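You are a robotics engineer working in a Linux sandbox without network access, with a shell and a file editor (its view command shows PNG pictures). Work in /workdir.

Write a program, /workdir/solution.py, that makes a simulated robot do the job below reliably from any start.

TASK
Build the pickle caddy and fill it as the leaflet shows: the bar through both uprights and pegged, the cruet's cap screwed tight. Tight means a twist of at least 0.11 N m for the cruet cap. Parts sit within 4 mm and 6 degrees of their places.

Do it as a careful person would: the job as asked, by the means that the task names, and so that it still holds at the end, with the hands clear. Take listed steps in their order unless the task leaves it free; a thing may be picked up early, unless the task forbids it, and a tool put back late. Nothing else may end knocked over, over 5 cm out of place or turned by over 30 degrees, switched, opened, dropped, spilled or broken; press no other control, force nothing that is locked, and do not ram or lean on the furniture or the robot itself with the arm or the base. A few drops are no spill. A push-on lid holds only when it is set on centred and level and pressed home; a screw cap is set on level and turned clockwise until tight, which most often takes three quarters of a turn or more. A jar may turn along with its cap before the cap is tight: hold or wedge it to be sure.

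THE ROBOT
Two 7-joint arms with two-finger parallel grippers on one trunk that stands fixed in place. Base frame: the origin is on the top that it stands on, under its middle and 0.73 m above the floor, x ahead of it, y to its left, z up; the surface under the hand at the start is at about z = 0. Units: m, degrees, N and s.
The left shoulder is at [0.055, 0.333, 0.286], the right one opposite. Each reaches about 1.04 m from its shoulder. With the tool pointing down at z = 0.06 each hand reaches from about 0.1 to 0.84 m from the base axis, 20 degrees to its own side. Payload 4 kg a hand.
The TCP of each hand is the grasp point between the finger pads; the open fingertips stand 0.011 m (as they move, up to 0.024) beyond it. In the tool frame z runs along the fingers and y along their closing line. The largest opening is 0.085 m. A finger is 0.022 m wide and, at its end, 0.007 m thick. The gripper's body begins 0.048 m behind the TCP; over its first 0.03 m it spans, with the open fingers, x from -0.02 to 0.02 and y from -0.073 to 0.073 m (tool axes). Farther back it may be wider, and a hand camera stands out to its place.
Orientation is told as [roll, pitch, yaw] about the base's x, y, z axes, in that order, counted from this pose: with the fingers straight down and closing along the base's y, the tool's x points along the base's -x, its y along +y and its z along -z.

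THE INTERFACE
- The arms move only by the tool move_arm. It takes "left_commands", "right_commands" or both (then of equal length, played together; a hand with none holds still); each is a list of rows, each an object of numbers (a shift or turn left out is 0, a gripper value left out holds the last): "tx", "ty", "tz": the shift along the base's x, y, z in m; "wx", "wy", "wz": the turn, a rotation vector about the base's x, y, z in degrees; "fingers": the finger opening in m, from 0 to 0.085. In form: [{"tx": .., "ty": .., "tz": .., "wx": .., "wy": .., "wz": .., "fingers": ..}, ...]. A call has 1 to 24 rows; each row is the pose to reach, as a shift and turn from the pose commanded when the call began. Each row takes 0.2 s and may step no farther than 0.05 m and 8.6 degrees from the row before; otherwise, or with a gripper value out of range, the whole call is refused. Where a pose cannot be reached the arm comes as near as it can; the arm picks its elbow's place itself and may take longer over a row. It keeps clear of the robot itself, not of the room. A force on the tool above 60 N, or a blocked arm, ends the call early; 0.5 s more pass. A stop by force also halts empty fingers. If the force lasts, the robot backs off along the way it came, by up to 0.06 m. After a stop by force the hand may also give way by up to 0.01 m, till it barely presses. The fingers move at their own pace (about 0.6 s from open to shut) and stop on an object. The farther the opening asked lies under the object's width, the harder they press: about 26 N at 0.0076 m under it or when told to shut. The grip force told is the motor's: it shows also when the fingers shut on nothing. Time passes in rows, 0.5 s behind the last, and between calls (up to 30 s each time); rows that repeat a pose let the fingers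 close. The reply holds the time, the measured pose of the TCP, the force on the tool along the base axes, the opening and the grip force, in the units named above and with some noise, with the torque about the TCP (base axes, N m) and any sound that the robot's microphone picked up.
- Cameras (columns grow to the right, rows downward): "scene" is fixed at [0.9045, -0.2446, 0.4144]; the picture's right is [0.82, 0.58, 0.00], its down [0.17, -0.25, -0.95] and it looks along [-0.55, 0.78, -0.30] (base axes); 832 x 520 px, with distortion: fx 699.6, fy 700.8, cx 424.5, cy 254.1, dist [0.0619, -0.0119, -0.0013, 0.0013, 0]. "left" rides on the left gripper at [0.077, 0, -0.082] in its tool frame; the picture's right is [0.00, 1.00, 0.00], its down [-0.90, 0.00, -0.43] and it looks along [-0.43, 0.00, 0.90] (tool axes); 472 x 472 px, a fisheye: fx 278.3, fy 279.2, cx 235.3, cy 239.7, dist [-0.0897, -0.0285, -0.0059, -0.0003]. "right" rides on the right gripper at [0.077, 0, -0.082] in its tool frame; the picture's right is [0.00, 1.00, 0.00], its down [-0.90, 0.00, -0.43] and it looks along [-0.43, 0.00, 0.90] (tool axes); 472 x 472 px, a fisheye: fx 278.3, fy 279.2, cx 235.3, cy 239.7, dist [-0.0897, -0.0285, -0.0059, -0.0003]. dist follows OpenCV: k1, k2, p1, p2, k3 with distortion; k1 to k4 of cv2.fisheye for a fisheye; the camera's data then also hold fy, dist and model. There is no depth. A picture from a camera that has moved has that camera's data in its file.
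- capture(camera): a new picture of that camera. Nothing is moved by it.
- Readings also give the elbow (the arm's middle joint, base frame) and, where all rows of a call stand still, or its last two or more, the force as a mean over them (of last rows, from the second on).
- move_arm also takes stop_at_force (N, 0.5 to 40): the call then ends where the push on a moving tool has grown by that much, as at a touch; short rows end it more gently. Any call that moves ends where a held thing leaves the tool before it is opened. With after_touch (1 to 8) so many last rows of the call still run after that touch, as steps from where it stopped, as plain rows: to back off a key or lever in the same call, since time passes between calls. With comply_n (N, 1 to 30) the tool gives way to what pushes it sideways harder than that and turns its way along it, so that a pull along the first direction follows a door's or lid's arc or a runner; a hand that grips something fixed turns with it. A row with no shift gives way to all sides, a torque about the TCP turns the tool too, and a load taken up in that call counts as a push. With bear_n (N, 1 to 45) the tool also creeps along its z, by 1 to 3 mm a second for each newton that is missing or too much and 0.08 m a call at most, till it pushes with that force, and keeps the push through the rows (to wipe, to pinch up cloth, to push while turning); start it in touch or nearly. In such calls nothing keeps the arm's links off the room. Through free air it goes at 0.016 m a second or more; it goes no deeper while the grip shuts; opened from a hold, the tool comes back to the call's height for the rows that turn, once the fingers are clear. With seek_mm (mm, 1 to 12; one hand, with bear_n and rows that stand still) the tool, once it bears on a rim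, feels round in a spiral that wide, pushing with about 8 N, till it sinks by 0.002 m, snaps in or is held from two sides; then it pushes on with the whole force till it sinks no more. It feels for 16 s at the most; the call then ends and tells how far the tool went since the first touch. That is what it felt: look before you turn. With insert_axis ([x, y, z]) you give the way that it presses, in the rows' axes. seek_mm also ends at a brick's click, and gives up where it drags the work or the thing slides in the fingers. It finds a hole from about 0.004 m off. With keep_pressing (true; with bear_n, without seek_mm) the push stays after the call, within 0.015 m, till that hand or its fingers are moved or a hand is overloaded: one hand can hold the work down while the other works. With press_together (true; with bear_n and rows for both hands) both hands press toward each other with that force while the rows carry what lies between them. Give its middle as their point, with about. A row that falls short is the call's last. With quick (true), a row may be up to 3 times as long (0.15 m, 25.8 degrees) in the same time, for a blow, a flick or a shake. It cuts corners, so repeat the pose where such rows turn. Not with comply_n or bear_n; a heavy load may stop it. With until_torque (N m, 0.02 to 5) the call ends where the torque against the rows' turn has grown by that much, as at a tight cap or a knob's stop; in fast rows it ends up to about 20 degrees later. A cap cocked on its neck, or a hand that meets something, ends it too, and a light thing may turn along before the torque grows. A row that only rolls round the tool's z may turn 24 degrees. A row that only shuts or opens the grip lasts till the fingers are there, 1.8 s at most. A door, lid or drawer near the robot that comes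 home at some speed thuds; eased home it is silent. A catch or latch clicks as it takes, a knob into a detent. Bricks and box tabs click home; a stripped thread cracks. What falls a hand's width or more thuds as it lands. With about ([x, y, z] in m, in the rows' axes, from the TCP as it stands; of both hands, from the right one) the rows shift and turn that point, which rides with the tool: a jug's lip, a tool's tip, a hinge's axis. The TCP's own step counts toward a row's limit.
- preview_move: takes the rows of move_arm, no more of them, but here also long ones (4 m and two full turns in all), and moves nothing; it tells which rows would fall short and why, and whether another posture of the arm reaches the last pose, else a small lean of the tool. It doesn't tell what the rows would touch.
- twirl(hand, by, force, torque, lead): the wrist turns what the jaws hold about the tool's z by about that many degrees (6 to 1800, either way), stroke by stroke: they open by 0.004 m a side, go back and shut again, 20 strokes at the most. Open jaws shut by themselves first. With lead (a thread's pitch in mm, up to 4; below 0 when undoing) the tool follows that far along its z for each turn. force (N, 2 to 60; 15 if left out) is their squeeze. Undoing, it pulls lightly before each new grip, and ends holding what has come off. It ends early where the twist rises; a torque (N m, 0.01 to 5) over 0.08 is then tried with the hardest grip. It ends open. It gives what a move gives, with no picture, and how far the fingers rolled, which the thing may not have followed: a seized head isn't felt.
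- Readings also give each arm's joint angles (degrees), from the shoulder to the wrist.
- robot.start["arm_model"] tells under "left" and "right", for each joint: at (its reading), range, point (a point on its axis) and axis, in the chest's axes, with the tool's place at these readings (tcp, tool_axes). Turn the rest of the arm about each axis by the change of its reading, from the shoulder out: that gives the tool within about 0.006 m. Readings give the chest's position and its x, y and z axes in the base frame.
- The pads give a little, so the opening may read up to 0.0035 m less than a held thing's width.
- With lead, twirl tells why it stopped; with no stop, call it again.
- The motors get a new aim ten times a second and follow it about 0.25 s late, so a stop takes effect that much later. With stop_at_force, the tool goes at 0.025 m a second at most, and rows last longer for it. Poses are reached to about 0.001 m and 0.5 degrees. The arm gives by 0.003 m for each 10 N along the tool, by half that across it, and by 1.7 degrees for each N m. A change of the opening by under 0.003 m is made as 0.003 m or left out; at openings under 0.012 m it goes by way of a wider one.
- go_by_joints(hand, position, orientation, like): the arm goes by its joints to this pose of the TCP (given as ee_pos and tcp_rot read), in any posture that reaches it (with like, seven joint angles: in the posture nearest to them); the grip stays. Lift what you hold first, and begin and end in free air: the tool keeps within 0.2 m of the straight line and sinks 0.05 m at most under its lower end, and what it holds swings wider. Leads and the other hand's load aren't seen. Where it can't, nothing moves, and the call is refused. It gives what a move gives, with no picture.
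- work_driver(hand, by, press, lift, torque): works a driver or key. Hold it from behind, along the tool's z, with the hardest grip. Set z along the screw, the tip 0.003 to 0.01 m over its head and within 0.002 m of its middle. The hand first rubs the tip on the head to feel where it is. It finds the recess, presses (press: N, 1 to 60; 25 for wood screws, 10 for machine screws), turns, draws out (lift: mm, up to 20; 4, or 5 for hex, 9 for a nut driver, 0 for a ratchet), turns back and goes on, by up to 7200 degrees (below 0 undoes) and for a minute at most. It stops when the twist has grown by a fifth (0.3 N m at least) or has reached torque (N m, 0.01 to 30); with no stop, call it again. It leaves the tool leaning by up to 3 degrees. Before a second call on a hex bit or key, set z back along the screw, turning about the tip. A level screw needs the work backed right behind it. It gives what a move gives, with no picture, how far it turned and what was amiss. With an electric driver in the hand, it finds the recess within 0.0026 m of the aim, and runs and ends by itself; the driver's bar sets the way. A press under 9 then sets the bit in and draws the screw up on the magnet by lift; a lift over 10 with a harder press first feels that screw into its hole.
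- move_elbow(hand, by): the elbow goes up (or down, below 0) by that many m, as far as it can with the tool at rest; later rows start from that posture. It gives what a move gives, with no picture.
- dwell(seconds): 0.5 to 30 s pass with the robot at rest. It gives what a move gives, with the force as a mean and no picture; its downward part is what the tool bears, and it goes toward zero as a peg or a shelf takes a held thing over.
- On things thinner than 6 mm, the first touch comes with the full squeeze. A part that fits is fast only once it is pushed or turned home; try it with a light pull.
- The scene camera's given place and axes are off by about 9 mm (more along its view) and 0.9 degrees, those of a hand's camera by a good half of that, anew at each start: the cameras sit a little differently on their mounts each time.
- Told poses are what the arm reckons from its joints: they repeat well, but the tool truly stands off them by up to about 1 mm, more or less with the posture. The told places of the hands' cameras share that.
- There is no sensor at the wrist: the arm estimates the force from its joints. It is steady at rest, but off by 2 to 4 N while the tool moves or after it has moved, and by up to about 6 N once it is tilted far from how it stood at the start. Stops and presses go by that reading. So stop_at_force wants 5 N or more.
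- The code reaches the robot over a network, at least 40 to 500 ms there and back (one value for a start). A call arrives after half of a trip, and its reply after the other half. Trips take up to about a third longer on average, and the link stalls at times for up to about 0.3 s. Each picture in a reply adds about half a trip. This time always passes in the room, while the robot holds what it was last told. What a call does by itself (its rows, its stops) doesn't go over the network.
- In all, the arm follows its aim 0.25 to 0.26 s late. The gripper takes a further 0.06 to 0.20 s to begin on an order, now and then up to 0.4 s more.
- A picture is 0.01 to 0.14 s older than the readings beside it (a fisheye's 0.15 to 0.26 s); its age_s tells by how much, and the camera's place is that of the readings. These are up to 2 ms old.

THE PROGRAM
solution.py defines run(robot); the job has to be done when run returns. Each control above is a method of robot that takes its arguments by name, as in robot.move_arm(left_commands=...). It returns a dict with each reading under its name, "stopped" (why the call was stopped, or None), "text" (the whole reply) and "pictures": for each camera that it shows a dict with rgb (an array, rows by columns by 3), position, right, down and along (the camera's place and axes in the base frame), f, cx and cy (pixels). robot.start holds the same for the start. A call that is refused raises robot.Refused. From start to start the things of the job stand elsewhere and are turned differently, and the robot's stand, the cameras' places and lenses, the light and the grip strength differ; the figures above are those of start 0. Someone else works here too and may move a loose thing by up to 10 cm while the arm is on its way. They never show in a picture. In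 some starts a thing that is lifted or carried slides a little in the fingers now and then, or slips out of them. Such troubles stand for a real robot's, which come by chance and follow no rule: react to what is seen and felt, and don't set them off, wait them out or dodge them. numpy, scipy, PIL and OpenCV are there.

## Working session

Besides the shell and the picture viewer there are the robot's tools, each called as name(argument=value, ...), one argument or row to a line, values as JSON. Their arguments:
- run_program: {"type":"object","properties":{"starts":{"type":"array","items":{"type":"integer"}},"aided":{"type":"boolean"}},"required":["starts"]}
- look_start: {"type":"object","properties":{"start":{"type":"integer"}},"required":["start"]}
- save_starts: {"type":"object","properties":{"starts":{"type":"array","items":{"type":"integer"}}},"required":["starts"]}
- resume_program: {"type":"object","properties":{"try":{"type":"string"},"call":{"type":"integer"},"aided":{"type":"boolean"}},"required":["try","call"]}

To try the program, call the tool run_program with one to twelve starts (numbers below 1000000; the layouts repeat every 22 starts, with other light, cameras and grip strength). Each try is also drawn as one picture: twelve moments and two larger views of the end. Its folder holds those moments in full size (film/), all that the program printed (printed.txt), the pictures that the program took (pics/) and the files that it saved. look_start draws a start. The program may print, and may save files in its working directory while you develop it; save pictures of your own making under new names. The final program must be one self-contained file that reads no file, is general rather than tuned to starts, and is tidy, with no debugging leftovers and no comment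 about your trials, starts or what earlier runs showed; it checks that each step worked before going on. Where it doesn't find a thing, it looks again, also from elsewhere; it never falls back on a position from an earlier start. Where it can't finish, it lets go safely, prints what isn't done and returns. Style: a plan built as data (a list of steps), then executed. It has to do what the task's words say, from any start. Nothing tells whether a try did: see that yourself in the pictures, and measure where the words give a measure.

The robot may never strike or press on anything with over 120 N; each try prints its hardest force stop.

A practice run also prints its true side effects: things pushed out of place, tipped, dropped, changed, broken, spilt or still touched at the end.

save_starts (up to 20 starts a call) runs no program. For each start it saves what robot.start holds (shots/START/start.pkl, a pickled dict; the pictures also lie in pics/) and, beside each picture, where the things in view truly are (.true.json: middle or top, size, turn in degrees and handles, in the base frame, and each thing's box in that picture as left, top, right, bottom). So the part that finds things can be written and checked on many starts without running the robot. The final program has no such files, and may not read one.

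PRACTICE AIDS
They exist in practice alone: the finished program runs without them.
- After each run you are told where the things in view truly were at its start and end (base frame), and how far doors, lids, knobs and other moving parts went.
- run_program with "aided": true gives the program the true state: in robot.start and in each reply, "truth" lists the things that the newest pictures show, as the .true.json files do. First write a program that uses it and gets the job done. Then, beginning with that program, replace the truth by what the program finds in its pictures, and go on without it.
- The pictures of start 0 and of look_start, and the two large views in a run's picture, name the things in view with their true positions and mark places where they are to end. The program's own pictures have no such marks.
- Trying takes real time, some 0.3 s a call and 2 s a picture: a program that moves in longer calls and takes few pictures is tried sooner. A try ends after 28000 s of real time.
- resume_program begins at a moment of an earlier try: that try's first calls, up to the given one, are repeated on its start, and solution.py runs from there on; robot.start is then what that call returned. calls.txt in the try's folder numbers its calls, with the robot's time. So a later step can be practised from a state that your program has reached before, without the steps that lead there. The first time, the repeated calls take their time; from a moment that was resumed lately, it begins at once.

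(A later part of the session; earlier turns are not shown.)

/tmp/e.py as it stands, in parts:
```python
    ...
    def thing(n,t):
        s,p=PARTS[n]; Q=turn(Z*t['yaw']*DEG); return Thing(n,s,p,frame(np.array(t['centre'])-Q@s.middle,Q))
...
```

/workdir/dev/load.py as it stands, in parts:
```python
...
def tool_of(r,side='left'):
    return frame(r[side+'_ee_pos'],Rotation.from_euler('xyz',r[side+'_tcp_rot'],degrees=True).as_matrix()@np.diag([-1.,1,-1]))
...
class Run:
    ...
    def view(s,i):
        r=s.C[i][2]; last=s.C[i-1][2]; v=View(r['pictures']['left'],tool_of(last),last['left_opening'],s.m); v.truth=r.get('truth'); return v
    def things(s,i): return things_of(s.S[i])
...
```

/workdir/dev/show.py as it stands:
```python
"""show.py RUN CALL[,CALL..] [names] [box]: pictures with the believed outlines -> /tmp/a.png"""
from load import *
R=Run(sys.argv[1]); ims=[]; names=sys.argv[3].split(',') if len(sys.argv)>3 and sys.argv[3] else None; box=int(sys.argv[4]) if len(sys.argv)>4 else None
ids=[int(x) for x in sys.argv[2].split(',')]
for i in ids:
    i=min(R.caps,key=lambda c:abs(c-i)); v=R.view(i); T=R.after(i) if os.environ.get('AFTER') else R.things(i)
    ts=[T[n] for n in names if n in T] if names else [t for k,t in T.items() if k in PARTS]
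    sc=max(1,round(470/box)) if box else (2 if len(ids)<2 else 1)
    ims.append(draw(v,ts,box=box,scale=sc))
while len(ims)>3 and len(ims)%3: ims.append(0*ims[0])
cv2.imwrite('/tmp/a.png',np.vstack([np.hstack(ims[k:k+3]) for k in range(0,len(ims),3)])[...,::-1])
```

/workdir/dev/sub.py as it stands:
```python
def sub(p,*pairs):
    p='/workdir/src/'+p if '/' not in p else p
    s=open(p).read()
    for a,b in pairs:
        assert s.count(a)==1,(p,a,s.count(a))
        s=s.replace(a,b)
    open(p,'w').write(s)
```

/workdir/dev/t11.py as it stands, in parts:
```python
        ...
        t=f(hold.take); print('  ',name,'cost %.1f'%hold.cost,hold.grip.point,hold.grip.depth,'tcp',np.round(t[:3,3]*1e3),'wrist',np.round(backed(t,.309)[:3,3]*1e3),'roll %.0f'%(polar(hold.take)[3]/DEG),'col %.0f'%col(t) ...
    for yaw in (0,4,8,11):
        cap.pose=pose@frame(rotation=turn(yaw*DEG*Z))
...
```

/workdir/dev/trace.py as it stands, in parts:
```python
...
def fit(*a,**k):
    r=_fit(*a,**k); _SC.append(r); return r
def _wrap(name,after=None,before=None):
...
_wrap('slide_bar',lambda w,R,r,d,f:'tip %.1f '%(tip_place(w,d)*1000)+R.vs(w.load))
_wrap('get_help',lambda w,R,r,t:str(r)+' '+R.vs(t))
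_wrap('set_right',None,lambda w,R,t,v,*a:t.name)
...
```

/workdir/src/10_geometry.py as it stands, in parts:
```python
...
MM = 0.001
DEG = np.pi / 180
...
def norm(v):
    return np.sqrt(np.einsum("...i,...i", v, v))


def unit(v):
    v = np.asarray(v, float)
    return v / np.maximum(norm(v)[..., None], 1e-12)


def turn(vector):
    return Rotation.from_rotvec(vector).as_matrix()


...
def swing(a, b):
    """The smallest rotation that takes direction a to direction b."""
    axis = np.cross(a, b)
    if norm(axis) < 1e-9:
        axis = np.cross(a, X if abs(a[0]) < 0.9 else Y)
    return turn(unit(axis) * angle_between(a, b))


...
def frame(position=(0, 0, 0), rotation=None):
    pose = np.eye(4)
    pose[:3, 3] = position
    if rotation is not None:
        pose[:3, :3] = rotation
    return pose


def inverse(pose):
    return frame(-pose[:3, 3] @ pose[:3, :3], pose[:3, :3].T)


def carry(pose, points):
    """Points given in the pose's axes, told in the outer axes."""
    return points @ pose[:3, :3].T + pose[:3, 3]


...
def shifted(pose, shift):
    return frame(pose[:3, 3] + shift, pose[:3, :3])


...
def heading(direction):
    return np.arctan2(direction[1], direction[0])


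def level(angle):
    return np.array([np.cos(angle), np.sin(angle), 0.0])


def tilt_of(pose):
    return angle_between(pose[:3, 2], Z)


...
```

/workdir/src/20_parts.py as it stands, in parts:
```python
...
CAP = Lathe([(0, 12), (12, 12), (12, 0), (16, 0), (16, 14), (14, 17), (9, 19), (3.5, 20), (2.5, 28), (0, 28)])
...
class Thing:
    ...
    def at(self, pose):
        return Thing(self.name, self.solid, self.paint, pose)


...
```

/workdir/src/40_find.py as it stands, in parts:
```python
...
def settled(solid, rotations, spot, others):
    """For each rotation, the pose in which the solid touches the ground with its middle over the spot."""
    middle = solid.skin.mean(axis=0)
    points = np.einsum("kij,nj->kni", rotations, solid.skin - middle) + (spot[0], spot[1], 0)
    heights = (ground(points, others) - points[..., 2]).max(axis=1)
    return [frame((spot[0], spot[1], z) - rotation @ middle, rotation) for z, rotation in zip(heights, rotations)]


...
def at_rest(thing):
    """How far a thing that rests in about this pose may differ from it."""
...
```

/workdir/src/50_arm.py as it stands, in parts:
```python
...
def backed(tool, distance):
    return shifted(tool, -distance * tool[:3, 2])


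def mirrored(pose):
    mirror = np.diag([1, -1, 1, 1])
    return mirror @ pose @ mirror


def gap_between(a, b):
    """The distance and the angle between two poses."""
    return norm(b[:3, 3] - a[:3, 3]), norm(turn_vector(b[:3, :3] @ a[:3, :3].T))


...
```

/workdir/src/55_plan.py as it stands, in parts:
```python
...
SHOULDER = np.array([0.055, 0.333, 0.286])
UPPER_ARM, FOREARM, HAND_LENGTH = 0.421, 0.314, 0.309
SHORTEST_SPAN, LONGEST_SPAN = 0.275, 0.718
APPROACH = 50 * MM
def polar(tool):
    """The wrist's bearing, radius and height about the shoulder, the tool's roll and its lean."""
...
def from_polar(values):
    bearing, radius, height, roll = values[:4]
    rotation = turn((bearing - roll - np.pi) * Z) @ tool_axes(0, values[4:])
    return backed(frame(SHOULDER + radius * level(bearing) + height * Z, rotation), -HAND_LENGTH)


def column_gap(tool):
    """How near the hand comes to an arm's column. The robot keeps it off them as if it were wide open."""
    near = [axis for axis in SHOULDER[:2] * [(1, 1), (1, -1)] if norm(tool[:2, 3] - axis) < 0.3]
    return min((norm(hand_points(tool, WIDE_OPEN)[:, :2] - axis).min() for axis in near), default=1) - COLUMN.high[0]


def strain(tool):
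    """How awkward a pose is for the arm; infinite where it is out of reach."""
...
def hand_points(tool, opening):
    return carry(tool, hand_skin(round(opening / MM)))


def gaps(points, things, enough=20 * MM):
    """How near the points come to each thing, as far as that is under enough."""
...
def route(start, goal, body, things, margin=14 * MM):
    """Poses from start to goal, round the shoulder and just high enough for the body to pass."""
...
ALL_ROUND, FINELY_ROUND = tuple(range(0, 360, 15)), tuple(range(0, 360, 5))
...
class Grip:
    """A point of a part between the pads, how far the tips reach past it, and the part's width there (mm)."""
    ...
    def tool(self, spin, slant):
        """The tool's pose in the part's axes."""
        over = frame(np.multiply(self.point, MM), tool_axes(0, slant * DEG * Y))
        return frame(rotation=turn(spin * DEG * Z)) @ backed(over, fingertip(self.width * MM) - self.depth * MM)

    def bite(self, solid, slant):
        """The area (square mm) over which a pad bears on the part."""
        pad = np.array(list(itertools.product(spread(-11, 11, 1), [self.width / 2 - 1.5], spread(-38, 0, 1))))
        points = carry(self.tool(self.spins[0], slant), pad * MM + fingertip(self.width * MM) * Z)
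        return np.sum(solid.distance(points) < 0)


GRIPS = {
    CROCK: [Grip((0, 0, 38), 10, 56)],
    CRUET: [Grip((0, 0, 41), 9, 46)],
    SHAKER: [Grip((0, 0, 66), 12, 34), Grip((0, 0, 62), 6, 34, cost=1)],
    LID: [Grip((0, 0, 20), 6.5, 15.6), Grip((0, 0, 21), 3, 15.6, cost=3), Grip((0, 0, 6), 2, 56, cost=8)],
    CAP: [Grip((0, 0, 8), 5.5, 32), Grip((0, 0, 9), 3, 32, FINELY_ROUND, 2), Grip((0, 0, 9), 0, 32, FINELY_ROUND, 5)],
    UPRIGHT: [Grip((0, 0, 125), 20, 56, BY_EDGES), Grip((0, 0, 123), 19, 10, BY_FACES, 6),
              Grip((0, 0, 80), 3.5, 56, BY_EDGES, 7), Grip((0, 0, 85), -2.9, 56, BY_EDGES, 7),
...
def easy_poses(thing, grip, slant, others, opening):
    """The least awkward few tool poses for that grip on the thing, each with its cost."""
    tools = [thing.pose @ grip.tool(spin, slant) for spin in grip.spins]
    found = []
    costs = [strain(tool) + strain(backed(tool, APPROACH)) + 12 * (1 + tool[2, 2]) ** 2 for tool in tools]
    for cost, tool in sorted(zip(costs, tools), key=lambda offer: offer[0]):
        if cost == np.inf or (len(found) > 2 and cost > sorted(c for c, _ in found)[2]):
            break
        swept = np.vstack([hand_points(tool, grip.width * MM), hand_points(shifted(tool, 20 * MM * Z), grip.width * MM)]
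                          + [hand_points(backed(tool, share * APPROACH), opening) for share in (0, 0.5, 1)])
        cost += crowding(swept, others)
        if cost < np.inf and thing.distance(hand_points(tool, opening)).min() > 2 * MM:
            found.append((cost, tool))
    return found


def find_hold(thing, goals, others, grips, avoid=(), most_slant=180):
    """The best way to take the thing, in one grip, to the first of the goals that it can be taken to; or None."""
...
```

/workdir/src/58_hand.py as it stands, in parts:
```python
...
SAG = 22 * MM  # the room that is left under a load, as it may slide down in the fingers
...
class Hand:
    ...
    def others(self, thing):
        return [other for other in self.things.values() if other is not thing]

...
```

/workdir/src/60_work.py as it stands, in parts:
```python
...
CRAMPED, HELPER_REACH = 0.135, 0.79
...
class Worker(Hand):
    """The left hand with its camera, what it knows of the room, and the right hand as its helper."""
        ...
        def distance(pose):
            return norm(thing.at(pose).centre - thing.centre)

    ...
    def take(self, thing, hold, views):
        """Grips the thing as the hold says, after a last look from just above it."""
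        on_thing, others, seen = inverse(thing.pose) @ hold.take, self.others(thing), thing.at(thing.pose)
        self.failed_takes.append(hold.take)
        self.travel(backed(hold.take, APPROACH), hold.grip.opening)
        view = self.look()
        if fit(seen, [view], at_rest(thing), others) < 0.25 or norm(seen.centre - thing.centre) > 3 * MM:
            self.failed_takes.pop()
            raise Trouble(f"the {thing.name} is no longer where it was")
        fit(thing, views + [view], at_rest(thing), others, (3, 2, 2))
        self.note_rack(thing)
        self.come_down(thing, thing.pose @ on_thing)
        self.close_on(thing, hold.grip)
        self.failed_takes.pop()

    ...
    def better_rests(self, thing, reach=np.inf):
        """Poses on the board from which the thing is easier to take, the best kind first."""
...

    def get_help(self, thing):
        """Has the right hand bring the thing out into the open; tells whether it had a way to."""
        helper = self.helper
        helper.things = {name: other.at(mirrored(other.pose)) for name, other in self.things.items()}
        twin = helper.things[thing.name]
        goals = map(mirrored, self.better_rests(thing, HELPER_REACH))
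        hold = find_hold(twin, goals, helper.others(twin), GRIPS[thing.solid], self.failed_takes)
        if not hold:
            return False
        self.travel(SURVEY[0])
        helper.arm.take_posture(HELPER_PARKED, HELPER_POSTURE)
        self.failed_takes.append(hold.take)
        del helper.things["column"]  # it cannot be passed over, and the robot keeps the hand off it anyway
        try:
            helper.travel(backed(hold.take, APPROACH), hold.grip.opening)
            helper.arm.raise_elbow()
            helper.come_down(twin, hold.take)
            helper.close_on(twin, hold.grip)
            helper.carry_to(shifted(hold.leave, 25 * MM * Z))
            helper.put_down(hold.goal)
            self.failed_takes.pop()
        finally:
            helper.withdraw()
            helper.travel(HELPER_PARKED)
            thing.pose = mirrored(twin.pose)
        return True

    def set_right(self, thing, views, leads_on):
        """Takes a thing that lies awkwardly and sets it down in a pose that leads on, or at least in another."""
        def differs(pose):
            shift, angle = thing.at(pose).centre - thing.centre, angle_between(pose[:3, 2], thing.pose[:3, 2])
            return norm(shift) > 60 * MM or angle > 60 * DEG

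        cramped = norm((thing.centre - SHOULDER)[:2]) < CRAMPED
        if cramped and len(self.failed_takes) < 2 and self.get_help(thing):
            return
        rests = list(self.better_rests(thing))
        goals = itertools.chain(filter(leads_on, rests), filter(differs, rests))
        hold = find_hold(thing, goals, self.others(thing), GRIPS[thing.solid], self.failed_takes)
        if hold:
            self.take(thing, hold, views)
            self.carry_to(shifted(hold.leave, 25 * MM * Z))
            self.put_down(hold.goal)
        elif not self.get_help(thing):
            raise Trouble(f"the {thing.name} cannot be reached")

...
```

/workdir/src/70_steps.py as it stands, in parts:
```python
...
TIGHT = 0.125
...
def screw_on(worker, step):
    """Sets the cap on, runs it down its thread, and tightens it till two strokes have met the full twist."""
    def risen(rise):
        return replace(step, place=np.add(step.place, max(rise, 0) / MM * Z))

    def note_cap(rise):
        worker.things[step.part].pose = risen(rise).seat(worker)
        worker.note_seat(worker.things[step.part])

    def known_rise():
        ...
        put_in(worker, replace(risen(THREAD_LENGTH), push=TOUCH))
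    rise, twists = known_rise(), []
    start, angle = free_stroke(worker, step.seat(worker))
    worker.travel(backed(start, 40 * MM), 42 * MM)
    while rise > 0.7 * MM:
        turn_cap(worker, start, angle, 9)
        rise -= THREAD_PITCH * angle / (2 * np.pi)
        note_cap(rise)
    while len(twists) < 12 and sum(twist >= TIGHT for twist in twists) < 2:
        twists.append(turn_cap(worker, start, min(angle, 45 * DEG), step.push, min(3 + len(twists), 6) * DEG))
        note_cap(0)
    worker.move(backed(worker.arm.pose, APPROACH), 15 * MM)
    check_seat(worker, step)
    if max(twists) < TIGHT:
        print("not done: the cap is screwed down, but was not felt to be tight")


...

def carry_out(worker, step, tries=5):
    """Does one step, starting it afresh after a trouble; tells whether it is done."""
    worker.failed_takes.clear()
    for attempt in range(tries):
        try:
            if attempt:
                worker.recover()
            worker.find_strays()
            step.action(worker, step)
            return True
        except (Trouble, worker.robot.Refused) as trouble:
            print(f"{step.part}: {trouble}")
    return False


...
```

```bash
cd /workdir/dev; export OMP_NUM_THREADS=1 OPENBLAS_NUM_THREADS=1; python3 - <<'EOF'
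from sub import sub
sub('70_steps.py',('''sum(twist >= TIGHT for twist in twists) < 2:''','''sum(twist >= TIGHT for twist in twists) < 3:'''),
('tightens it till two strokes have met','tightens it till three strokes have met'),
('def carry_out(worker, step, tries=5):','def carry_out(worker, step, tries=8):'))
EOF
awk '/==== STEP cap/{f=1} /GET_HELP True/{if(f){exit}} f' ../runs/030_start56/log.txt | grep -v "dwel" | sed -E 's/ T\([^)]*\)//' | cut -c1-150 | sed -n 8,32p; python3 t11.py 030_start56
```

```text
SET_RIGHT cap
GET_HELP False cap (152.9 343.2 11.3) T130.8 err(-0.1 -0.8 -0.7) trueT133 sc() cpu2
TAKE cap cost29.0 grip[0, 0, 9] tilt45 roll-35>106
  #264 move 6  t495 (184.1 379.5 67.0) (-19.5 -40.9 -99.7) F(0.3 0.7 -0.2) op49.9 (-32 43 12 128 -16 56 -14) 
  #266 capt
!!!! TROUBLE the cap is no longer where it was
RECOVER 
  #267 move 2  t498 (197.2 395.7 88.6) (-19.9 -41.0 -99.5) F(0.5 -1.9 -1.5) op49.9 (-32 40 13 124 -14 63 -16) 
FIND_STRAYS set()
  #268 move 5  t500 (191.8 359.2 140.6) (-8.6 -15.7 -128.7) F(1.0 -0.3 -1.8) op49.9 (-9 8 9 140 -3 50 -30) 
  #270 capt
  #271 move 14  t505 (192.5 359.6 142.1) (17.4 -5.0 129.1) F(2.2 0.1 -0.7) op49.9 (-21 9 -4 139 -2 50 69) 
  #273 capt
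LOCATE 0.64 cap (152.8 343.2 10.9) T130.8 err(-0.2 -0.8 -1.1) trueT133 sc(64 48 37 26 39 38) cpu0
SET_RIGHT cap
GET_HELP False cap (152.8 343.2 10.9) T130.8 err(-0.2 -0.8 -1.1) trueT133 sc() cpu1
GET_HELP False cap (152.8 343.2 10.9) T130.8 err(-0.2 -0.8 -1.1) trueT133 sc() cpu3
!!!! TROUBLE the cap cannot be reached
RECOVER 
  #274 move 3  t514 (200.1 363.5 170.3) (17.4 -5.0 129.0) F(0.2 -0.3 -1.3) op49.9 (-21 5 -4 135 -2 58 69) 
FIND_STRAYS set()
  #275 move 2  t515 (191.6 358.8 141.1) (17.2 -5.5 129.2) F(0.9 -0.8 -1.0) op49.9 (-20 9 -4 139 -2 50 67) 
  #277 capt
  #278 move 14  t521 (192.2 359.7 141.1) (-8.6 -15.8 -128.8) F(2.3 -0.3 -1.2) op49.9 (-8 8 9 140 -4 50 -29) 
  #280 capt
030_start56 [153. 343.  11.] 131 axis [ 0.13  0.75 -0.65]
   helper none 1.5s
   helper cost 30.0 (0, 0, 9) 0 tcp [162. 334.  35.] wrist [288. 257. 307.] roll -15 col 11 bite 118 goal tilt 90 1.4s
   helper cost 30.4 (0, 0, 9) 0 tcp [162. 334.  35.] wrist [285. 259. 309.] roll -15 col 10 bite 118 goal tilt 90 1.5s
   helper none 1.1s
   left cost 30.9 (0, 0, 9) 0 tcp [161. 353.  32.] wrist [277. 530. 257.] roll -33 col 8 bite 93 goal tilt 38 3.1s
```

```bash
cd /workdir/dev; export OMP_NUM_THREADS=1 OPENBLAS_NUM_THREADS=1; python3 - <<'EOF'
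from sub import sub
sub('55_plan.py',('''    tools = [thing.pose @ grip.tool(spin, slant) for spin in grip.spins]
    found = []
''','''    pose, axis, found = thing.pose, thing.pose[:3, 2], []
    if thing.solid.round:  # spun so that the first of the grips closes level
        pose = frame(pose[:3, 3], swing(Z, axis) @ turn(heading(axis) * Z))
    tools = [pose @ grip.tool(spin, slant) for spin in grip.spins]
'''))
EOF
grep -n "def swing" -A10 ../src/10_geometry.py; python3 t11.py 030_start56; python3 show.py 030_start56 266,270,273 cap 120
```

```text
43:def swing(a, b):
44-    """The smallest rotation that takes direction a to direction b."""
45-    axis = np.cross(a, b)
46-    if norm(axis) < 1e-9:
47-        axis = np.cross(a, X if abs(a[0]) < 0.9 else Y)
48-    return turn(unit(axis) * angle_between(a, b))
49-
50-
51-def angle_between(a, b):
52-    return np.arctan2(norm(np.cross(a, b)), np.dot(a, b))
53-
030_start56 [153. 343.  11.] 131 axis [ 0.13  0.75 -0.65]
   helper none 2.4s
   helper none 2.7s
   helper none 2.8s
   helper none 2.5s
   left none 2.0s
```

View /tmp/a.png

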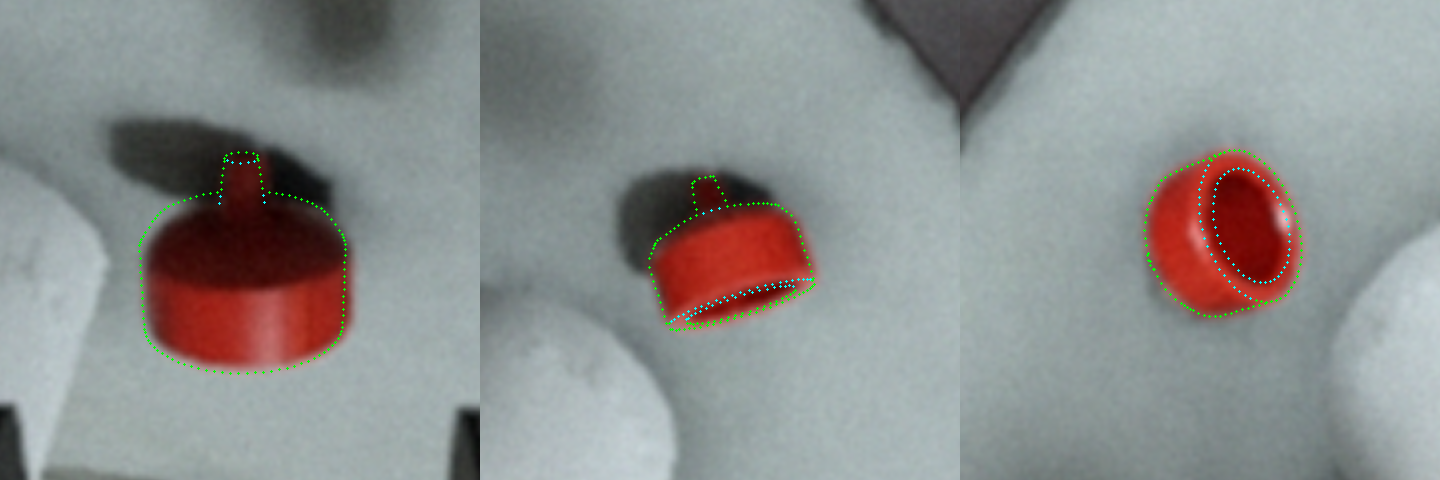

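```bash
cd /workdir/dev; export OMP_NUM_THREADS=1 OPENBLAS_NUM_THREADS=1; grep -n "def at_rest" -A14 ../src/40_find.py; cat > t34.py <<'EOF'
from load import *
R=Run('030_start56'); T=R.things(266); cap=T['cap']; others=[t for t in T.values() if t is not cap]
seen=cap.at(cap.pose); print(fit(seen,[R.view(266)],at_rest(cap),others),(seen.centre-cap.centre)*1e3)
for side in ('helper','left'):
    H={n:o.at(mirrored(o.pose) if side=='helper' else o.pose) for n,o in T.items()}; th=H['cap']; others=[o for o in H.values() if o is not th]
    axis=th.pose[:3,2]; pose=frame(th.pose[:3,3],swing(Z,axis)@turn(heading(axis)*Z)); rows=[]
    for grip in GRIPS[CAP]:
        for slant in range(-135,136,5):
            if grip.bite(CAP,slant)<=15: continue
            for spin in range(-40,41,5):
                tool=pose@grip.tool(spin,slant); lean=180-tilt_of(tool)/DEG
                if lean>63: continue
                swept = np.vstack([hand_points(tool, grip.width * MM)]+ [hand_points(backed(tool, share * APPROACH), grip.opening) for share in (0, 0.5, 1)])
                g={o.name:gaps(swept,[o]).min()*1e3 for o in others}; k=min(g,key=g.get)
                span=norm(backed(backed(tool,APPROACH),HAND_LENGTH)[:3,3]-SHOULDER)
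                own=th.distance(hand_points(tool,grip.opening)).min()*1e3
                m=min(column_gap(tool)*1e3-8,g[k]-0.9,own-2,(LONGEST_SPAN-span)*1e3)
                rows.append((m,'depth %.1f slant %d spin %d lean %.0f col %.1f %s %.1f own %.1f span %.3f strain %.1f %.1f bite %d'%(grip.depth,slant,spin,lean,column_gap(tool)*1e3,k,g[k],own,span,strain(tool),strain(backed(tool,APPROACH)),grip.bite(CAP,slant))))
    print(side); [print('  %.1f'%m,s) for m,s in sorted(rows,reverse=True)[:12]]
EOF
python3 t34.py
```

```text
238:def at_rest(thing):
239-    """How far a thing that rests in about this pose may differ from it."""
240-    if thing.solid in (BASE, BOARD, LEAFLET, BAR):
241-        return Belief(thing.pose, (20, 20, 0.01), (0.01, 0.01, 10))
242-    if not thing.solid.round and tilt_of(thing.pose) < 3 * DEG:
243-        return Belief(turned(thing.pose, swing(thing.pose[:3, 2], Z), thing.centre), (8, 8, 0.2), (0.4, 0.4, 15))
244-    if not thing.solid.round and abs(thing.pose[2, 0]) > np.cos(1.5 * DEG):
245-        return Belief(thing.pose, (8, 8, 0.2), (0.4, 0.4, 15))
246-    if tilt_of(thing.pose) < DEG or (abs(tilt_of(thing.pose) - 90 * DEG) < DEG and thing.solid in (CRUET, SHAKER)):
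247-        return Belief(thing.pose, (8, 8, 0.05), (0.02, 0.02, 15))
248-    return Belief(thing.pose, (8, 8, 1.5), (5, 5, 15))
249-
250-
251-def match(thing, views, others, thorough=False):
252-    """Fits the thing from a rough pose, whichever way it lies; tells how well that went, and the pose."""
0.6354100655872575 [-0.95415363 -3.18953081 -1.22786451]
helper
  0.9 depth 0.0 slant -130 spin -35 lean 26 col 10.8 table 1.8 own 9.0 span 0.671 strain 4.6 3.0 bite 117
  0.8 depth 0.0 slant -125 spin -30 lean 24 col 8.8 table 3.0 own 9.0 span 0.709 strain 6.2 inf bite 114
  0.0 depth 0.0 slant -125 spin -35 lean 28 col 13.7 table 0.9 own 9.0 span 0.703 strain 3.8 3.6 bite 114
  -0.3 depth 0.0 slant -135 spin -40 lean 29 col 12.7 table 0.6 own 9.0 span 0.633 strain 3.6 2.7 bite 118
  -0.6 depth 3.0 slant -125 spin -30 lean 24 col 7.7 table 0.3 own 9.0 span 0.708 strain inf inf bite 163
  -1.1 depth 0.0 slant -130 spin -40 lean 30 col 16.2 table -0.2 own 9.0 span 0.665 strain 2.7 2.8 bite 117
  -1.8 depth 3.0 slant -130 spin -35 lean 26 col 9.7 table -0.9 own 9.0 span 0.671 strain 5.1 3.0 bite 163
  -1.9 depth 0.0 slant -135 spin -35 lean 26 col 6.1 table 2.7 own 9.0 span 0.639 strain inf 2.8 bite 118
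  -2.0 depth 0.0 slant -125 spin -40 lean 32 col 17.8 table -1.1 own 9.0 span 0.697 strain 3.1 3.4 bite 114
  -2.2 depth 5.5 slant -125 spin -30 lean 24 col 6.4 table -1.3 own 9.0 span 0.707 strain inf inf bite 185
  -2.6 depth 3.0 slant -125 spin -35 lean 28 col 12.5 table -1.7 own 9.0 span 0.703 strain 4.3 3.6 bite 163
  -2.8 depth 3.0 slant -135 spin -35 lean 26 col 5.2 table 0.0 own 9.0 span 0.639 strain inf 2.8 bite 165
left
  1.5 depth 0.0 slant -110 spin 25 lean 30 col 10.2 table 2.4 own 9.0 span 0.288 strain inf 1.6 bite 107
  1.2 depth 0.0 slant -120 spin 30 lean 27 col 11.2 table 2.1 own 9.0 span 0.278 strain inf 1.7 bite 112
  1.0 depth 0.0 slant -100 spin 20 lean 36 col 9.0 table 2.6 own 9.0 span 0.305 strain inf 1.5 bite 104
  0.9 depth 0.0 slant -130 spin 35 lean 26 col 10.8 table 1.8 own 9.0 span 0.272 strain inf inf bite 117
  0.8 depth 0.0 slant -95 spin 20 lean 40 col 10.4 table 1.7 own 9.0 span 0.324 strain 3.8 1.5 bite 104
  0.8 depth 0.0 slant -125 spin 30 lean 24 col 8.8 table 3.0 own 9.0 span 0.265 strain inf inf bite 114
  0.7 depth 0.0 slant -115 spin 25 lean 26 col 8.7 table 3.3 own 9.0 span 0.273 strain inf inf bite 108
  0.6 depth 0.0 slant -105 spin 25 lean 34 col 11.6 table 1.5 own 9.0 span 0.305 strain inf 1.3 bite 104
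  0.3 depth 0.0 slant -115 spin 30 lean 30 col 12.7 table 1.2 own 9.0 span 0.292 strain inf 1.3 bite 108
  0.0 depth 0.0 slant -125 spin 35 lean 28 col 13.7 table 0.9 own 9.0 span 0.284 strain inf 1.3 bite 114
  -0.0 depth 0.0 slant -90 spin 20 lean 45 col 11.8 table 0.9 own 9.3 span 0.342 strain 3.0 1.6 bite 93
  -0.2 depth 0.0 slant -90 spin 15 lean 43 col 7.8 leaflet 2.0 own 9.3 span 0.328 strain inf 1.7 bite 93
```

```bash
cd /workdir/dev; export OMP_NUM_THREADS=1 OPENBLAS_NUM_THREADS=1; python3 - <<'EOF'
from sub import sub
sub('60_work.py',('''        if fit(seen, [view], at_rest(thing), others) < 0.25 or norm(seen.centre - thing.centre) > 3 * MM:
''','''        score = fit(seen, [view], at_rest(thing), others)
        if score < 0.25 or norm(np.cross(seen.centre - thing.centre, unit(view.eye - thing.centre))) > 3 * MM:
'''))
EOF
cat > t35.py <<'EOF'
from load import *
R=Run('030_start56'); T=R.things(266); cap=T['cap']
w=Worker.__new__(Worker); w.things=T; w.failed_takes=[]; w.seats={}; w.load=None
extra={'0':[],'1':[Grip((0,0,9),-3,32,FINELY_ROUND,9)]}[sys.argv[1]]
G=GRIPS[CAP]+extra
for r,b in ((85,-20),(95,-20),(98,6),(110,-10),(100,-60),(130,-10)):
    p=SHOULDER*(1,1,0)+r*MM*level(b*DEG); out=[]
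    for tilt,h in [(0,0)]+[(133,h) for h in range(0,360,45)]:
        rot=turn(h*DEG*Z)@turn(tilt*DEG*Y)
        cap.pose=settled(CAP,np.array([rot]),p,[T['table'],T['board']])[0]
        H={n:o.at(mirrored(o.pose)) for n,o in T.items()}; twin=H['cap']; others=[o for o in H.values() if o is not twin]
        a=find_hold(twin,map(mirrored,w.better_rests(cap,HELPER_REACH)),others,G)
        c=None if a else find_hold(cap,w.better_rests(cap),w.others(cap),G)
        out.append('R%.0f'%a.grip.depth if a else 'L%.0f'%c.grip.depth if c else '--')
    print(r,b,np.round(cap.centre*1e3),' '.join('%-4s'%o for o in out),flush=True)
EOF
(python3 t35.py 0 > /tmp/o1.txt 2>&1 & python3 t35.py 1 > /tmp/o2.txt 2>&1; wait); cat /tmp/o1.txt; echo; cat /tmp/o2.txt
```

```text
85 -20 [136. 303.  12.] R3   R3   R0   --   --   --   --   --   R3  
95 -20 [145. 300.  12.] R3   R3   R0   --   --   R3   --   R3   R3  
98 6 [153. 342.  12.] R3   R3   R3   R0   --   R3   --   --   R6  
110 -10 [164. 313.  12.] R3   R0   R6   R3   R6   R3   R0   R3   R6  
100 -60 [106. 246.  12.] R3   R3   R0   --   R6   R0   R0   R3   R3  
130 -10 [184. 310.  12.] R3   R0   R6   R0   R6   R6   R0   R0   R0  

85 -20 [136. 303.  12.] R3   R3   R-3  --   --   --   --   R-3  R3  
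95 -20 [145. 300.  12.] R3   R3   R0   R-3  --   R3   R-3  R3   R3  
98 6 [153. 342.  12.] R3   R3   R3   R0   --   R3   R-3  R-3  R6  
110 -10 [164. 313.  12.] R3   R0   R-3  R3   R6   R3   R0   R3   R6  
100 -60 [106. 246.  12.] R3   R3   R0   R-3  R6   R0   R0   R3   R3  
130 -10 [184. 310.  12.] R3   R0   R-3  R0   R6   R6   R0   R-3  R-3 
```

```bash
cd /workdir/dev; export OMP_NUM_THREADS=1 OPENBLAS_NUM_THREADS=1; python3 - <<'EOF'
from sub import sub
sub('55_plan.py',('''    CAP: [Grip((0, 0, 8), 5.5, 32), Grip((0, 0, 9), 3, 32, FINELY_ROUND, 2), Grip((0, 0, 9), 0, 32, FINELY_ROUND, 5)],
''','''    CAP: [Grip((0, 0, 8), 5.5, 32), Grip((0, 0, 9), 3, 32, FINELY_ROUND, 2), Grip((0, 0, 9), 0, 32, FINELY_ROUND, 5),
          Grip((0, 0, 9), -2.5, 32, FINELY_ROUND, 12)],
'''))
EOF
sed -i 's/for yaw in (0,4,8,11):/for yaw in (0,):/' t11.py; L=$(grep -l "SET_RIGHT cap" ../runs/030_*/log.txt ../runs/028_*/log.txt ../runs/027_*/log.txt | cut -d/ -f3); echo $L | wc -w; (python3 t11.py $(echo $L | tr ' ' '\n' | awk 'NR%2') > /tmp/o1.txt 2>&1 & python3 t11.py $(echo $L | tr ' ' '\n' | awk 'NR%2==0') > /tmp/o2.txt 2>&1; wait); cat /tmp/o1.txt /tmp/o2.txt | sed -E 's/tcp.*roll/roll/; s/ [0-9.]+s$//; s/\(0, 0, [89]\) //' | paste - - - | cut -c1-230
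```

```text
32
030_start40 [155. 358.  19.] 33 axis [-0.55 -0.02  0.84]	   helper cost 16.9 0 roll -84 col 16 bite 89 goal tilt 0	   left cost 35.6 -2.5 roll -161 col 17 bite 47 goal tilt 0
030_start43 [225. 280.  26.] 0 axis [-0.  0.  1.]	   helper cost 3.9 3 roll 0 col 52 bite 114 goal tilt 0	   left cost 8.5 3 roll -1 col 110 bite 124 goal tilt 0
030_start56 [153. 343.  11.] 131 axis [ 0.13  0.75 -0.65]	   helper cost 35.0 -2.5 roll -15 col 14 bite 72 goal tilt 90	   left cost 34.0 -2.5 roll -35 col 13 bite 60 goal tilt 38
030_start59 [206. 353.  20.] 35 axis [-0.57 -0.01  0.82]	   helper cost 14.0 0 roll -103 col 26 bite 85 goal tilt 0	   left cost 34.1 -2.5 roll -169 col 56 bite 47 goal tilt 0
030_start61 [179. 366.  14.] 0 axis [-0.  0.  1.]	   helper cost 9.3 3 roll 72 col 21 bite 123 goal tilt 0	   left cost 12.5 0 roll -0 col 83 bite 85 goal tilt 0
030_start63 [235. 338.  26.] 0 axis [-0.  0.  1.]	   helper cost 5.9 3 roll -2 col 47 bite 123 goal tilt 0	   left cost 8.4 3 roll -1 col 113 bite 124 goal tilt 0
028_start37 [206. 352.  19.] 34 axis [-0.56 -0.01  0.83]	   helper cost 15.2 0 roll -81 col 28 bite 85 goal tilt 0	   left cost 36.3 -2.5 roll -172 col 57 bite 47 goal tilt 0
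028_start39 [179. 365.  14.] 0 axis [-0.  0.  1.]	   helper cost 9.1 3 roll 69 col 21 bite 123 goal tilt 0	   left cost 12.5 0 roll 1 col 81 bite 85 goal tilt 0
028_start41 [235. 339.  26.] 0 axis [-0.  0.  1.]	   helper cost 5.9 3 roll -0 col 48 bite 123 goal tilt 0	   left cost 8.4 3 roll -2 col 112 bite 124 goal tilt 0
028_start47 [152. 352.  14.] 0 axis [-0. -0.  1.]	   helper cost 11.0 3 roll -79 col 18 bite 123 goal tilt 0	   left cost 21.2 -2.5 roll 4 col 49 bite 46 goal tilt 0
028_start55 [164. 355.  20.] 41 axis [-0.65 -0.03  0.76]	   helper cost 17.8 0 roll -77 col 15 bite 89 goal tilt 0	   left cost 31.9 -2.5 roll -14 col 43 bite 54 goal tilt 25
027_start25 [152. 352.  14.] 0 axis [-0.  0.  1.]	   helper cost 11.6 3 roll -75 col 20 bite 123 goal tilt 0	   left none
027_start28 [212. 387.  19.] 35 axis [-0.58 -0.02  0.82]	   helper cost 15.3 0 roll -106 col 16 bite 85 goal tilt 0	   left cost 34.5 -2.5 roll -165 col 75 bite 47 goal tilt 0
027_start30 [236. 445.  26.] 0 axis [-0.  0.  1.]	   helper cost 8.5 3 roll -0 col 40 bite 124 goal tilt 0	   left cost 6.8 3 roll 0 col 126 bite 123 goal tilt 0
027_start32 [253. 460.  26.] 0 axis [-0. -0.  1.]	   helper cost 9.1 3 roll 1 col 55 bite 124 goal tilt 0	   left cost 5.9 3 roll 0 col 148 bite 123 goal tilt 0
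027_start34 [154. 344.  12.] 133 axis [ 0.09  0.73 -0.68]	   helper cost 28.6 0 roll -13 col 15 bite 118 goal tilt 90	   left cost 29.9 0 roll -35 col 12 bite 93 goal tilt 38
030_start41 [235. 339.  26.] 0 axis [-0.  0.  1.]	   helper cost 5.9 3 roll 2 col 48 bite 123 goal tilt 0	   left cost 8.4 3 roll 3 col 111 bite 124 goal tilt 0
030_start47 [152. 352.  14.] 0 axis [-0. -0.  1.]	   helper cost 11.0 3 roll -77 col 19 bite 123 goal tilt 0	   left cost 21.7 -2.5 roll 5 col 47 bite 46 goal tilt 0
030_start58 [182. 408.  14.] 0 axis [-0.  0.  1.]	   helper cost 8.9 3 roll 30 col 18 bite 123 goal tilt 0	   left cost 13.2 0 roll 24 col 59 bite 85 goal tilt 0
030_start60 [219. 376.  26.] 0 axis [-0.  0.  1.]	   helper cost 7.5 3 roll 3 col 32 bite 123 goal tilt 0	   left cost 8.7 3 roll 0 col 102 bite 124 goal tilt 0
030_start62 [155. 358.  18.] 34 axis [-0.55 -0.01  0.83]	   helper cost 21.4 0 roll -82 col 16 bite 89 goal tilt 0	   left cost 29.8 -2.5 roll -7 col 36 bite 54 goal tilt 25
030_start64 [178. 372.  14.] 0 axis [-0.  0.  1.]	   helper cost 9.0 3 roll 65 col 22 bite 123 goal tilt 0	   left cost 12.5 0 roll 4 col 77 bite 85 goal tilt 0
028_start38 [221. 376.  26.] 0 axis [-0. -0.  1.]	   helper cost 7.6 3 roll -2 col 32 bite 123 goal tilt 0	   left cost 8.7 3 roll -0 col 104 bite 124 goal tilt 0
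028_start40 [155. 357.  19.] 34 axis [-0.56 -0.03  0.83]	   helper cost 20.6 0 roll -85 col 15 bite 89 goal tilt 0	   left cost 35.6 -2.5 roll -161 col 16 bite 47 goal tilt 0
028_start42 [178. 373.  14.] 0 axis [-0. -0.  1.]	   helper cost 9.2 3 roll 69 col 22 bite 123 goal tilt 0	   left cost 12.5 0 roll 0 col 84 bite 85 goal tilt 0
028_start51 [152. 298.  14.] 0 axis [-0.  0.  1.]	   helper cost 9.6 3 roll -79 col 13 bite 123 goal tilt 0	   left none
027_start23 [207. 512.  26.] 0 axis [-0.  0.  1.]	   helper cost 13.1 0 roll 27 col 74 bite 85 goal tilt 0	   left cost 6.0 3 roll -1 col 147 bite 123 goal tilt 0
027_start27 [237. 428.  26.] 0 axis [-0. -0.  1.]	   helper cost 8.3 3 roll -0 col 44 bite 124 goal tilt 0	   left cost 7.2 3 roll 1 col 128 bite 123 goal tilt 0
027_start29 [152. 297.  14.] 0 axis [-0.  0.  1.]	   helper cost 12.5 3 roll -72 col 21 bite 123 goal tilt 0	   left cost 14.9 0 roll -6 col 47 bite 85 goal tilt 0
027_start31 [207. 365.  19.] 35 axis [-0.57 -0.03  0.82]	   helper cost 15.5 0 roll -101 col 25 bite 85 goal tilt 0	   left cost 29.0 -2.5 roll 9 col 99 bite 47 goal tilt 0
027_start33 [164. 355.  20.] 41 axis [-0.65 -0.02  0.76]	   helper cost 18.0 0 roll -77 col 15 bite 89 goal tilt 0	   left cost 25.3 0 roll -11 col 45 bite 95 goal tilt 25
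027_start36 [183. 409.  14.] 0 axis [-0.  0.  1.]	   helper cost 9.4 3 roll 27 col 17 bite 123 goal tilt 0	   left cost 13.1 0 roll 26 col 57 bite 85 goal tilt 0
```

```bash
cd /workdir/dev; export OMP_NUM_THREADS=1 OPENBLAS_NUM_THREADS=1; python3 - <<'EOF'
from sub import sub
sub('55_plan.py',('''Grip((0, 0, 9), 0, 32, FINELY_ROUND, 5),
          Grip((0, 0, 9), -2.5, 32, FINELY_ROUND, 12)],
''','''Grip((0, 0, 9), 0, 32, FINELY_ROUND, 5)],
'''))
sub('60_work.py',('''    def get_help(self, thing):
        """Has the right hand bring the thing out into the open; tells whether it had a way to."""
''','''    def get_help(self, thing, shallower=0.0):
        """Has the right hand bring the thing into the open, with grips so much (mm) shallower; tells if it could."""
'''),
('''        hold = find_hold(twin, goals, helper.others(twin), GRIPS[thing.solid], self.failed_takes)
''','''        grips = [replace(grip, depth=grip.depth - shallower) for grip in GRIPS[thing.solid]]
        hold = find_hold(twin, goals, helper.others(twin), grips, self.failed_takes)
'''),
('''        elif not self.get_help(thing):
''','''        elif not (self.get_help(thing) or self.get_help(thing, 2.5)):
'''))
sub('/workdir/dev/trace.py',("_wrap('get_help',lambda w,R,r,t:","_wrap('get_help',lambda w,R,r,t,*a:"))
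EOF
awk '/==== STEP cap/{f=1} /there is no free way/{if(f){c++}} f&&/^TAKE cap cost31/{g=1} g{print; n++; if(n>22)exit}' ../runs/030_start61/log.txt | grep -v "dwel\|capt" | sed -E 's/ T\([^)]*\)//' | cut -c1-190
```

```text
TAKE cap cost31.9 grip[0, 0, 9] tilt59 roll170>-78
  #347 move 20  t632 (207.3 306.9 52.0) (8.6 58.5 10.4) F(-0.1 -1.7 -0.6) op50.5 (-30 73 -52 111 29 81 128) 
  #350 move 1  t634 (198.0 305.7 47.5) (7.8 57.5 9.7) F(-0.7 -1.5 -0.6) op50.5 (-31 73 -52 113 30 79 127) 
  #351 move 8 stop_a=8 t636 (164.1 305.2 26.4) (8.7 57.8 10.4) F(0.1 -1.1 -1.6) op50.5 (-30 76 -49 118 34 72 124) 
  #352 move 1  t638 (164.2 305.2 26.4) (8.6 57.8 10.4) F(0.1 -1.2 -1.6) op32.0 (-30 76 -49 118 34 72 124) 
TAKE cap (150.6 306.0 12.0) T129.8 err(0.6 -0.0 -0.0) trueT133 sc(75 66) cpu0
  #353 move 4  t640 (164.4 304.9 50.0) (8.6 57.8 10.4) F(1.5 -1.1 -3.6) op32.0 (-31 73 -52 119 31 74 124) 
!!!! TROUBLE there is no free way for the hand
RECOVER 
  #354 move 4  t644 (164.4 304.8 75.1) (8.7 57.8 10.4) F(2.6 0.3 -0.4) op32.0 (-32 70 -54 120 28 76 124) 
  #355 move 2  t645 (164.1 305.9 51.3) (8.7 57.9 10.4) F(0.0 -1.1 0.1) op32.0 (-31 72 -52 120 31 74 124) 
SEE_LOAD True slide-0.0 cap (150.5 307.2 36.8) T129.8 err(0.5 1.2 -0.2) trueT133 inhand(8.1 0.9 23.4)(-54.4 -0.2 -17.9) sc(50 40 20 23 21 24) cpu0
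  #358 move 1  t647 (164.5 304.7 46.2) (8.6 57.7 10.4) F(-0.1 -0.6 -0.9) op32.0 (-31 73 -51 119 31 74 124) 
  #359 move 13 stop_a=7 t650 (163.9 304.6 26.3) (8.6 57.8 10.4) F(1.1 -1.4 0.6) op32.0 (-30 76 -49 118 33 72 124) ["stopped in row 13 (left hand): the force on the tool changed by as much as
  #360 move 1  t652 (163.9 304.6 26.2) (8.6 57.8 10.4) F(0.7 -1.2 -0.4) op40.9 (-30 76 -49 118 33 72 124) 
  #361 move 4  t653 (206.5 304.3 52.9) (8.6 57.7 10.4) F(0.1 0.3 -0.4) op40.9 (-30 73 -52 112 29 80 127) 
FIND_STRAYS set()
  #362 move 15  t657 (188.4 289.8 141.6) (16.4 -6.8 88.8) F(-0.8 -0.1 -0.1) op40.9 (-19 13 -44 138 10 51 56) 
```

```bash
cd /workdir; grep -h "TROUBLE" runs/02[34678]_*/log.txt runs/030_*/log.txt | sed -E 's/(white|blue) //; s/ [12]//' | sort | uniq -c | sort -rn | head -40; grep -l "no free way" runs/0[23]*/log.txt; cd dev; export OMP_NUM_THREADS=1 OPENBLAS_NUM_THREADS=1; cat > t36.py <<'EOF'
from load import *
R=Run('030_start61'); T=R.things(349); cap=T['cap']; others=[t for t in T.values() if t is not cap]
w=Worker.__new__(Worker); w.things=T; w.failed_takes=[]; w.seats={}; w.load=None
hold=find_hold(cap,w.better_rests(cap),others,GRIPS[CAP]); print(hold.cost,np.round(polar(hold.take),2),np.round(polar(hold.leave),2))
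start=tool_of(R.C[353][2]); goal=shifted(hold.leave,25*MM*Z); load=carry(inverse(shifted(start,-24*MM*Z))@cap.pose,CAP.skin)
body=np.vstack([hand_points(frame(),32*MM),load,load-SAG*start[2,:3],load-SAG*goal[2,:3]])
for v in np.linspace(polar(start),polar(goal),25):
    t=from_polar(v); g={o.name:gaps(carry(t,body),[o]).min()*1e3 for o in others}; k=min(g,key=g.get)
    print(np.round(t[:3,3]*1e3),k,round(g[k]),round(column_gap(t)*1e3),round(strain(t),1))
try: print(len(route(start,goal,body,others)))
except Trouble as e: print(e)
EOF
python3 t36.py
```

```text
     28 !!!! TROUBLE the hand did not get to its goal
     18 !!!! TROUBLE the cap cannot be reached
     14 !!!! TROUBLE the upright is not to be seen
     14 !!!! TROUBLE the peg is not to be seen
     14 !!!! TROUBLE the bar cannot be reached
     13 !!!! TROUBLE the peg cannot be reached
     12 !!!! TROUBLE the hand was held up on its way to the cap
     12 !!!! TROUBLE the crock slipped out of the fingers
      9 !!!! TROUBLE the upright slipped out of the fingers
      9 !!!! TROUBLE the fingers did not close on the cap as they should
      8 !!!! TROUBLE the cap slipped out of the fingers
      7 !!!! TROUBLE the upright hangs askew in the fingers
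      7 !!!! TROUBLE the peg slipped out of the fingers
      7 !!!! TROUBLE the lid slipped out of the fingers
      7 !!!! TROUBLE the cap is not to be seen
      6 !!!! TROUBLE the peg did not go into its seat
      6 !!!! TROUBLE the crock is not to be seen
      6 !!!! TROUBLE the crock did not go into its seat
      5 !!!! TROUBLE the shaker slipped out of the fingers
      5 !!!! TROUBLE the peg does not sit in its seat
      5 !!!! TROUBLE the lid is no longer where it was
      5 !!!! TROUBLE the crock is no longer where it was
      5 !!!! TROUBLE the bar slipped out of the fingers
      4 !!!! TROUBLE the peg could not be set right
      4 !!!! TROUBLE the hand was held up on its way to the upright
      4 !!!! TROUBLE the cruet slipped out of the fingers
      4 !!!! TROUBLE the crock could not be set right
      4 !!!! TROUBLE the cap is no longer where it was
      4 !!!! TROUBLE the cap could not be set right
      3 !!!! TROUBLE the lid did not go into its seat
      2 !!!! TROUBLE the fingers did not close on the crock as they should
      2 !!!! TROUBLE the cruet is no longer where it was
      2 !!!! TROUBLE the crock cannot be reached
      2 !!!! TROUBLE the bar is no longer where it was
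      2 !!!! TROUBLE the bar does not come to the middle
      1 !!!! TROUBLE there is no free way for the hand
      1 !!!! TROUBLE the upright does not sit in its seat
      1 !!!! TROUBLE the shaker could not be set right
      1 !!!! TROUBLE the lid is not to be seen
      1 !!!! TROUBLE the hand was held up on its way to the lid
runs/030_start61/log.txt
31.79688505089758 [-0.06  0.37 -0.1   2.98  0.08  1.02  0.  ] [ 0.81  0.3  -0.04 -1.36 -0.12 -0.83  0.  ]
[164. 305.  50.] table 2 43 2.9
[182. 265.  33.] table -15 52 2.3
[210. 233.  16.] table -15 82 1.8
[247. 212.   1.] table -15 113 1.3
[288. 205. -12.] table -15 145 1.0
[330. 210. -25.] table -15 950 0.7
[368. 228. -35.] table -15 950 0.5
[399. 256. -45.] table -15 950 0.3
[421. 292. -52.] table -15 950 0.2
[432. 333. -58.] table -15 950 0.1
[432. 375. -62.] table -15 950 0.1
[420. 413. -65.] table -15 950 0.0
[398. 446. -65.] table -15 950 0.0
[370. 471. -64.] table -15 950 0.0
[337. 485. -61.] table -15 950 0.0
[304. 488. -56.] table -15 193 0.0
[273. 480. -49.] table -15 173 0.0
[250. 463. -40.] table -15 154 0.0
[235. 439. -30.] table -15 133 0.0
[231. 412. -18.] table -15 104 0.0
[238. 385.  -4.] table -15 88 0.0
[258. 361.  11.] table -15 87 0.0
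[287. 345.  28.] table -15 109 0.1
[324. 339.  46.] table -7 136 0.2
[365. 345.  66.] board 3 950 0.2
there is no free way for the hand
```

```bash
cd /workdir/dev; export OMP_NUM_THREADS=1 OPENBLAS_NUM_THREADS=1; cat >> t36.py <<'EOF'
print('---')
def raised(values, lift):
    height = values[2] + lift
    radius = np.clip(values[1], *np.sqrt(np.maximum(np.square([SHORTEST_SPAN, 0.727]) - height ** 2, 0)))
    return from_polar(np.r_[values[0], radius, height, values[3:]])
for i,v in enumerate(np.linspace(polar(start),polar(goal),40)):
    out=[]
    for lift in np.arange(0,0.3,0.01):
        t=raised(v,lift); g={o.name:gaps(carry(t,body),[o]).min()*1e3 for o in others}; k=min(g,key=g.get); out.append((k,round(g[k])))
    if max(g for k,g in out)<14: print(i,np.round(from_polar(v)[:3,3]*1e3),out[::3])
EOF
python3 t36.py | sed -n '/---/,$p'
```

```text
---
```

```bash
cd /workdir/dev; export OMP_NUM_THREADS=1 OPENBLAS_NUM_THREADS=1; sed -i 's/polar(goal),40)/polar(goal),32)/; s/round(g\[k\]))$/round(g[k],1))/; s/out.append((k,round(g\[k\])))/out.append((k,round(g[k],1)))/; s/<14: print/<19: print/' t36.py; python3 t36.py | sed -n '/---/,$p' | sed 's/np.float64//g'
```

```text
---
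```

```bash
cd /workdir/dev; export OMP_NUM_THREADS=1 OPENBLAS_NUM_THREADS=1; cat >> t36.py <<'EOF'
a,b=polar(start),polar(goal); count = int(max(gap_between(start, goal)[0] / (20 * MM), norm((b - a)[3:]) / (9 * DEG))) + 2; print(count)
for i,v in enumerate(np.linspace(a,b,count)):
    G=[gaps(carry(raised(v,l),body),others,14*MM).min() for l in np.arange(0,0.3,0.01)]
    if max(G)<14*MM: print(i,np.round(np.array(G)*1e3,1))
EOF
python3 t36.py | sed -n '/---/,$p'; python3 t36.py | grep -B1 -e '---' | head -2; grep -n "def distance" -A14 ../src/10_geometry.py | head -70
```

```text
---
32
0 [1.7 8.  8.  8.  8.  8.  8.  8.  8.  8.  8.  8.  8.  8.  8.  8.  8.  8.
 8.  8.  8.  8.  8.  8.  8.  8.  8.  8.  8.  8.1]
there is no free way for the hand
---
171:    def distance(self, points):
172-        r = np.hypot(points[..., 0], points[..., 1]) / self.CELL
173-        z = (points[..., 2] + self.BORDER) / self.CELL
174-        i, j = np.minimum(r, self.table.shape[0] - 1), np.clip(z, 0, self.table.shape[1] - 1)
175-        beyond = np.hypot(r - i, z - j) * self.CELL
176-        near = self.table[np.rint(i).astype(int), np.rint(j).astype(int)]
177-        return np.where(beyond > 0, np.maximum(near + 0.7 * beyond, beyond + self.BORDER * 0.9), near)
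178-
179-    def edges(self, eye, step):
180-        """Points and tangents of the rims and outlines that face the eye."""
181-        points, tangents = [], []
182-        for (r, z), before, after in zip(self.profile[1:-1], self.normals, self.normals[1:]):
183-            if before[0] * after[1] - before[1] * after[0] <= 0:
184-                continue
185-            ring, outward = self._ring(r, z, step)
--
221:    def distance(self, points):
222-        d = np.min([box_distance(points, *b) for b in self.boxes], axis=0)
223-        for hole in self.holes:
224-            d = np.maximum(d, -box_distance(points, *hole))
225-        for x, y, r, floor in self.bores:
226-            wall = r - np.hypot(points[..., 0] - x, points[..., 1] - y)
227-            d = np.maximum(d, np.minimum(wall, points[..., 2] - floor))
228-        return d
229-
230-    def _outer_edges(self):
231-        points, tangents = [], []
232-        holes = [np.clip(hole, self.low, self.high) for hole in self.holes]
233-        for box, axis, i, j in itertools.product(self.boxes + holes, range(3), (0, 1), (0, 1)):
234-            u, v = (axis + 1) % 3, (axis + 2) % 3
235-            line = np.zeros((len(spread(*box[:, axis], MM)), 3))
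```

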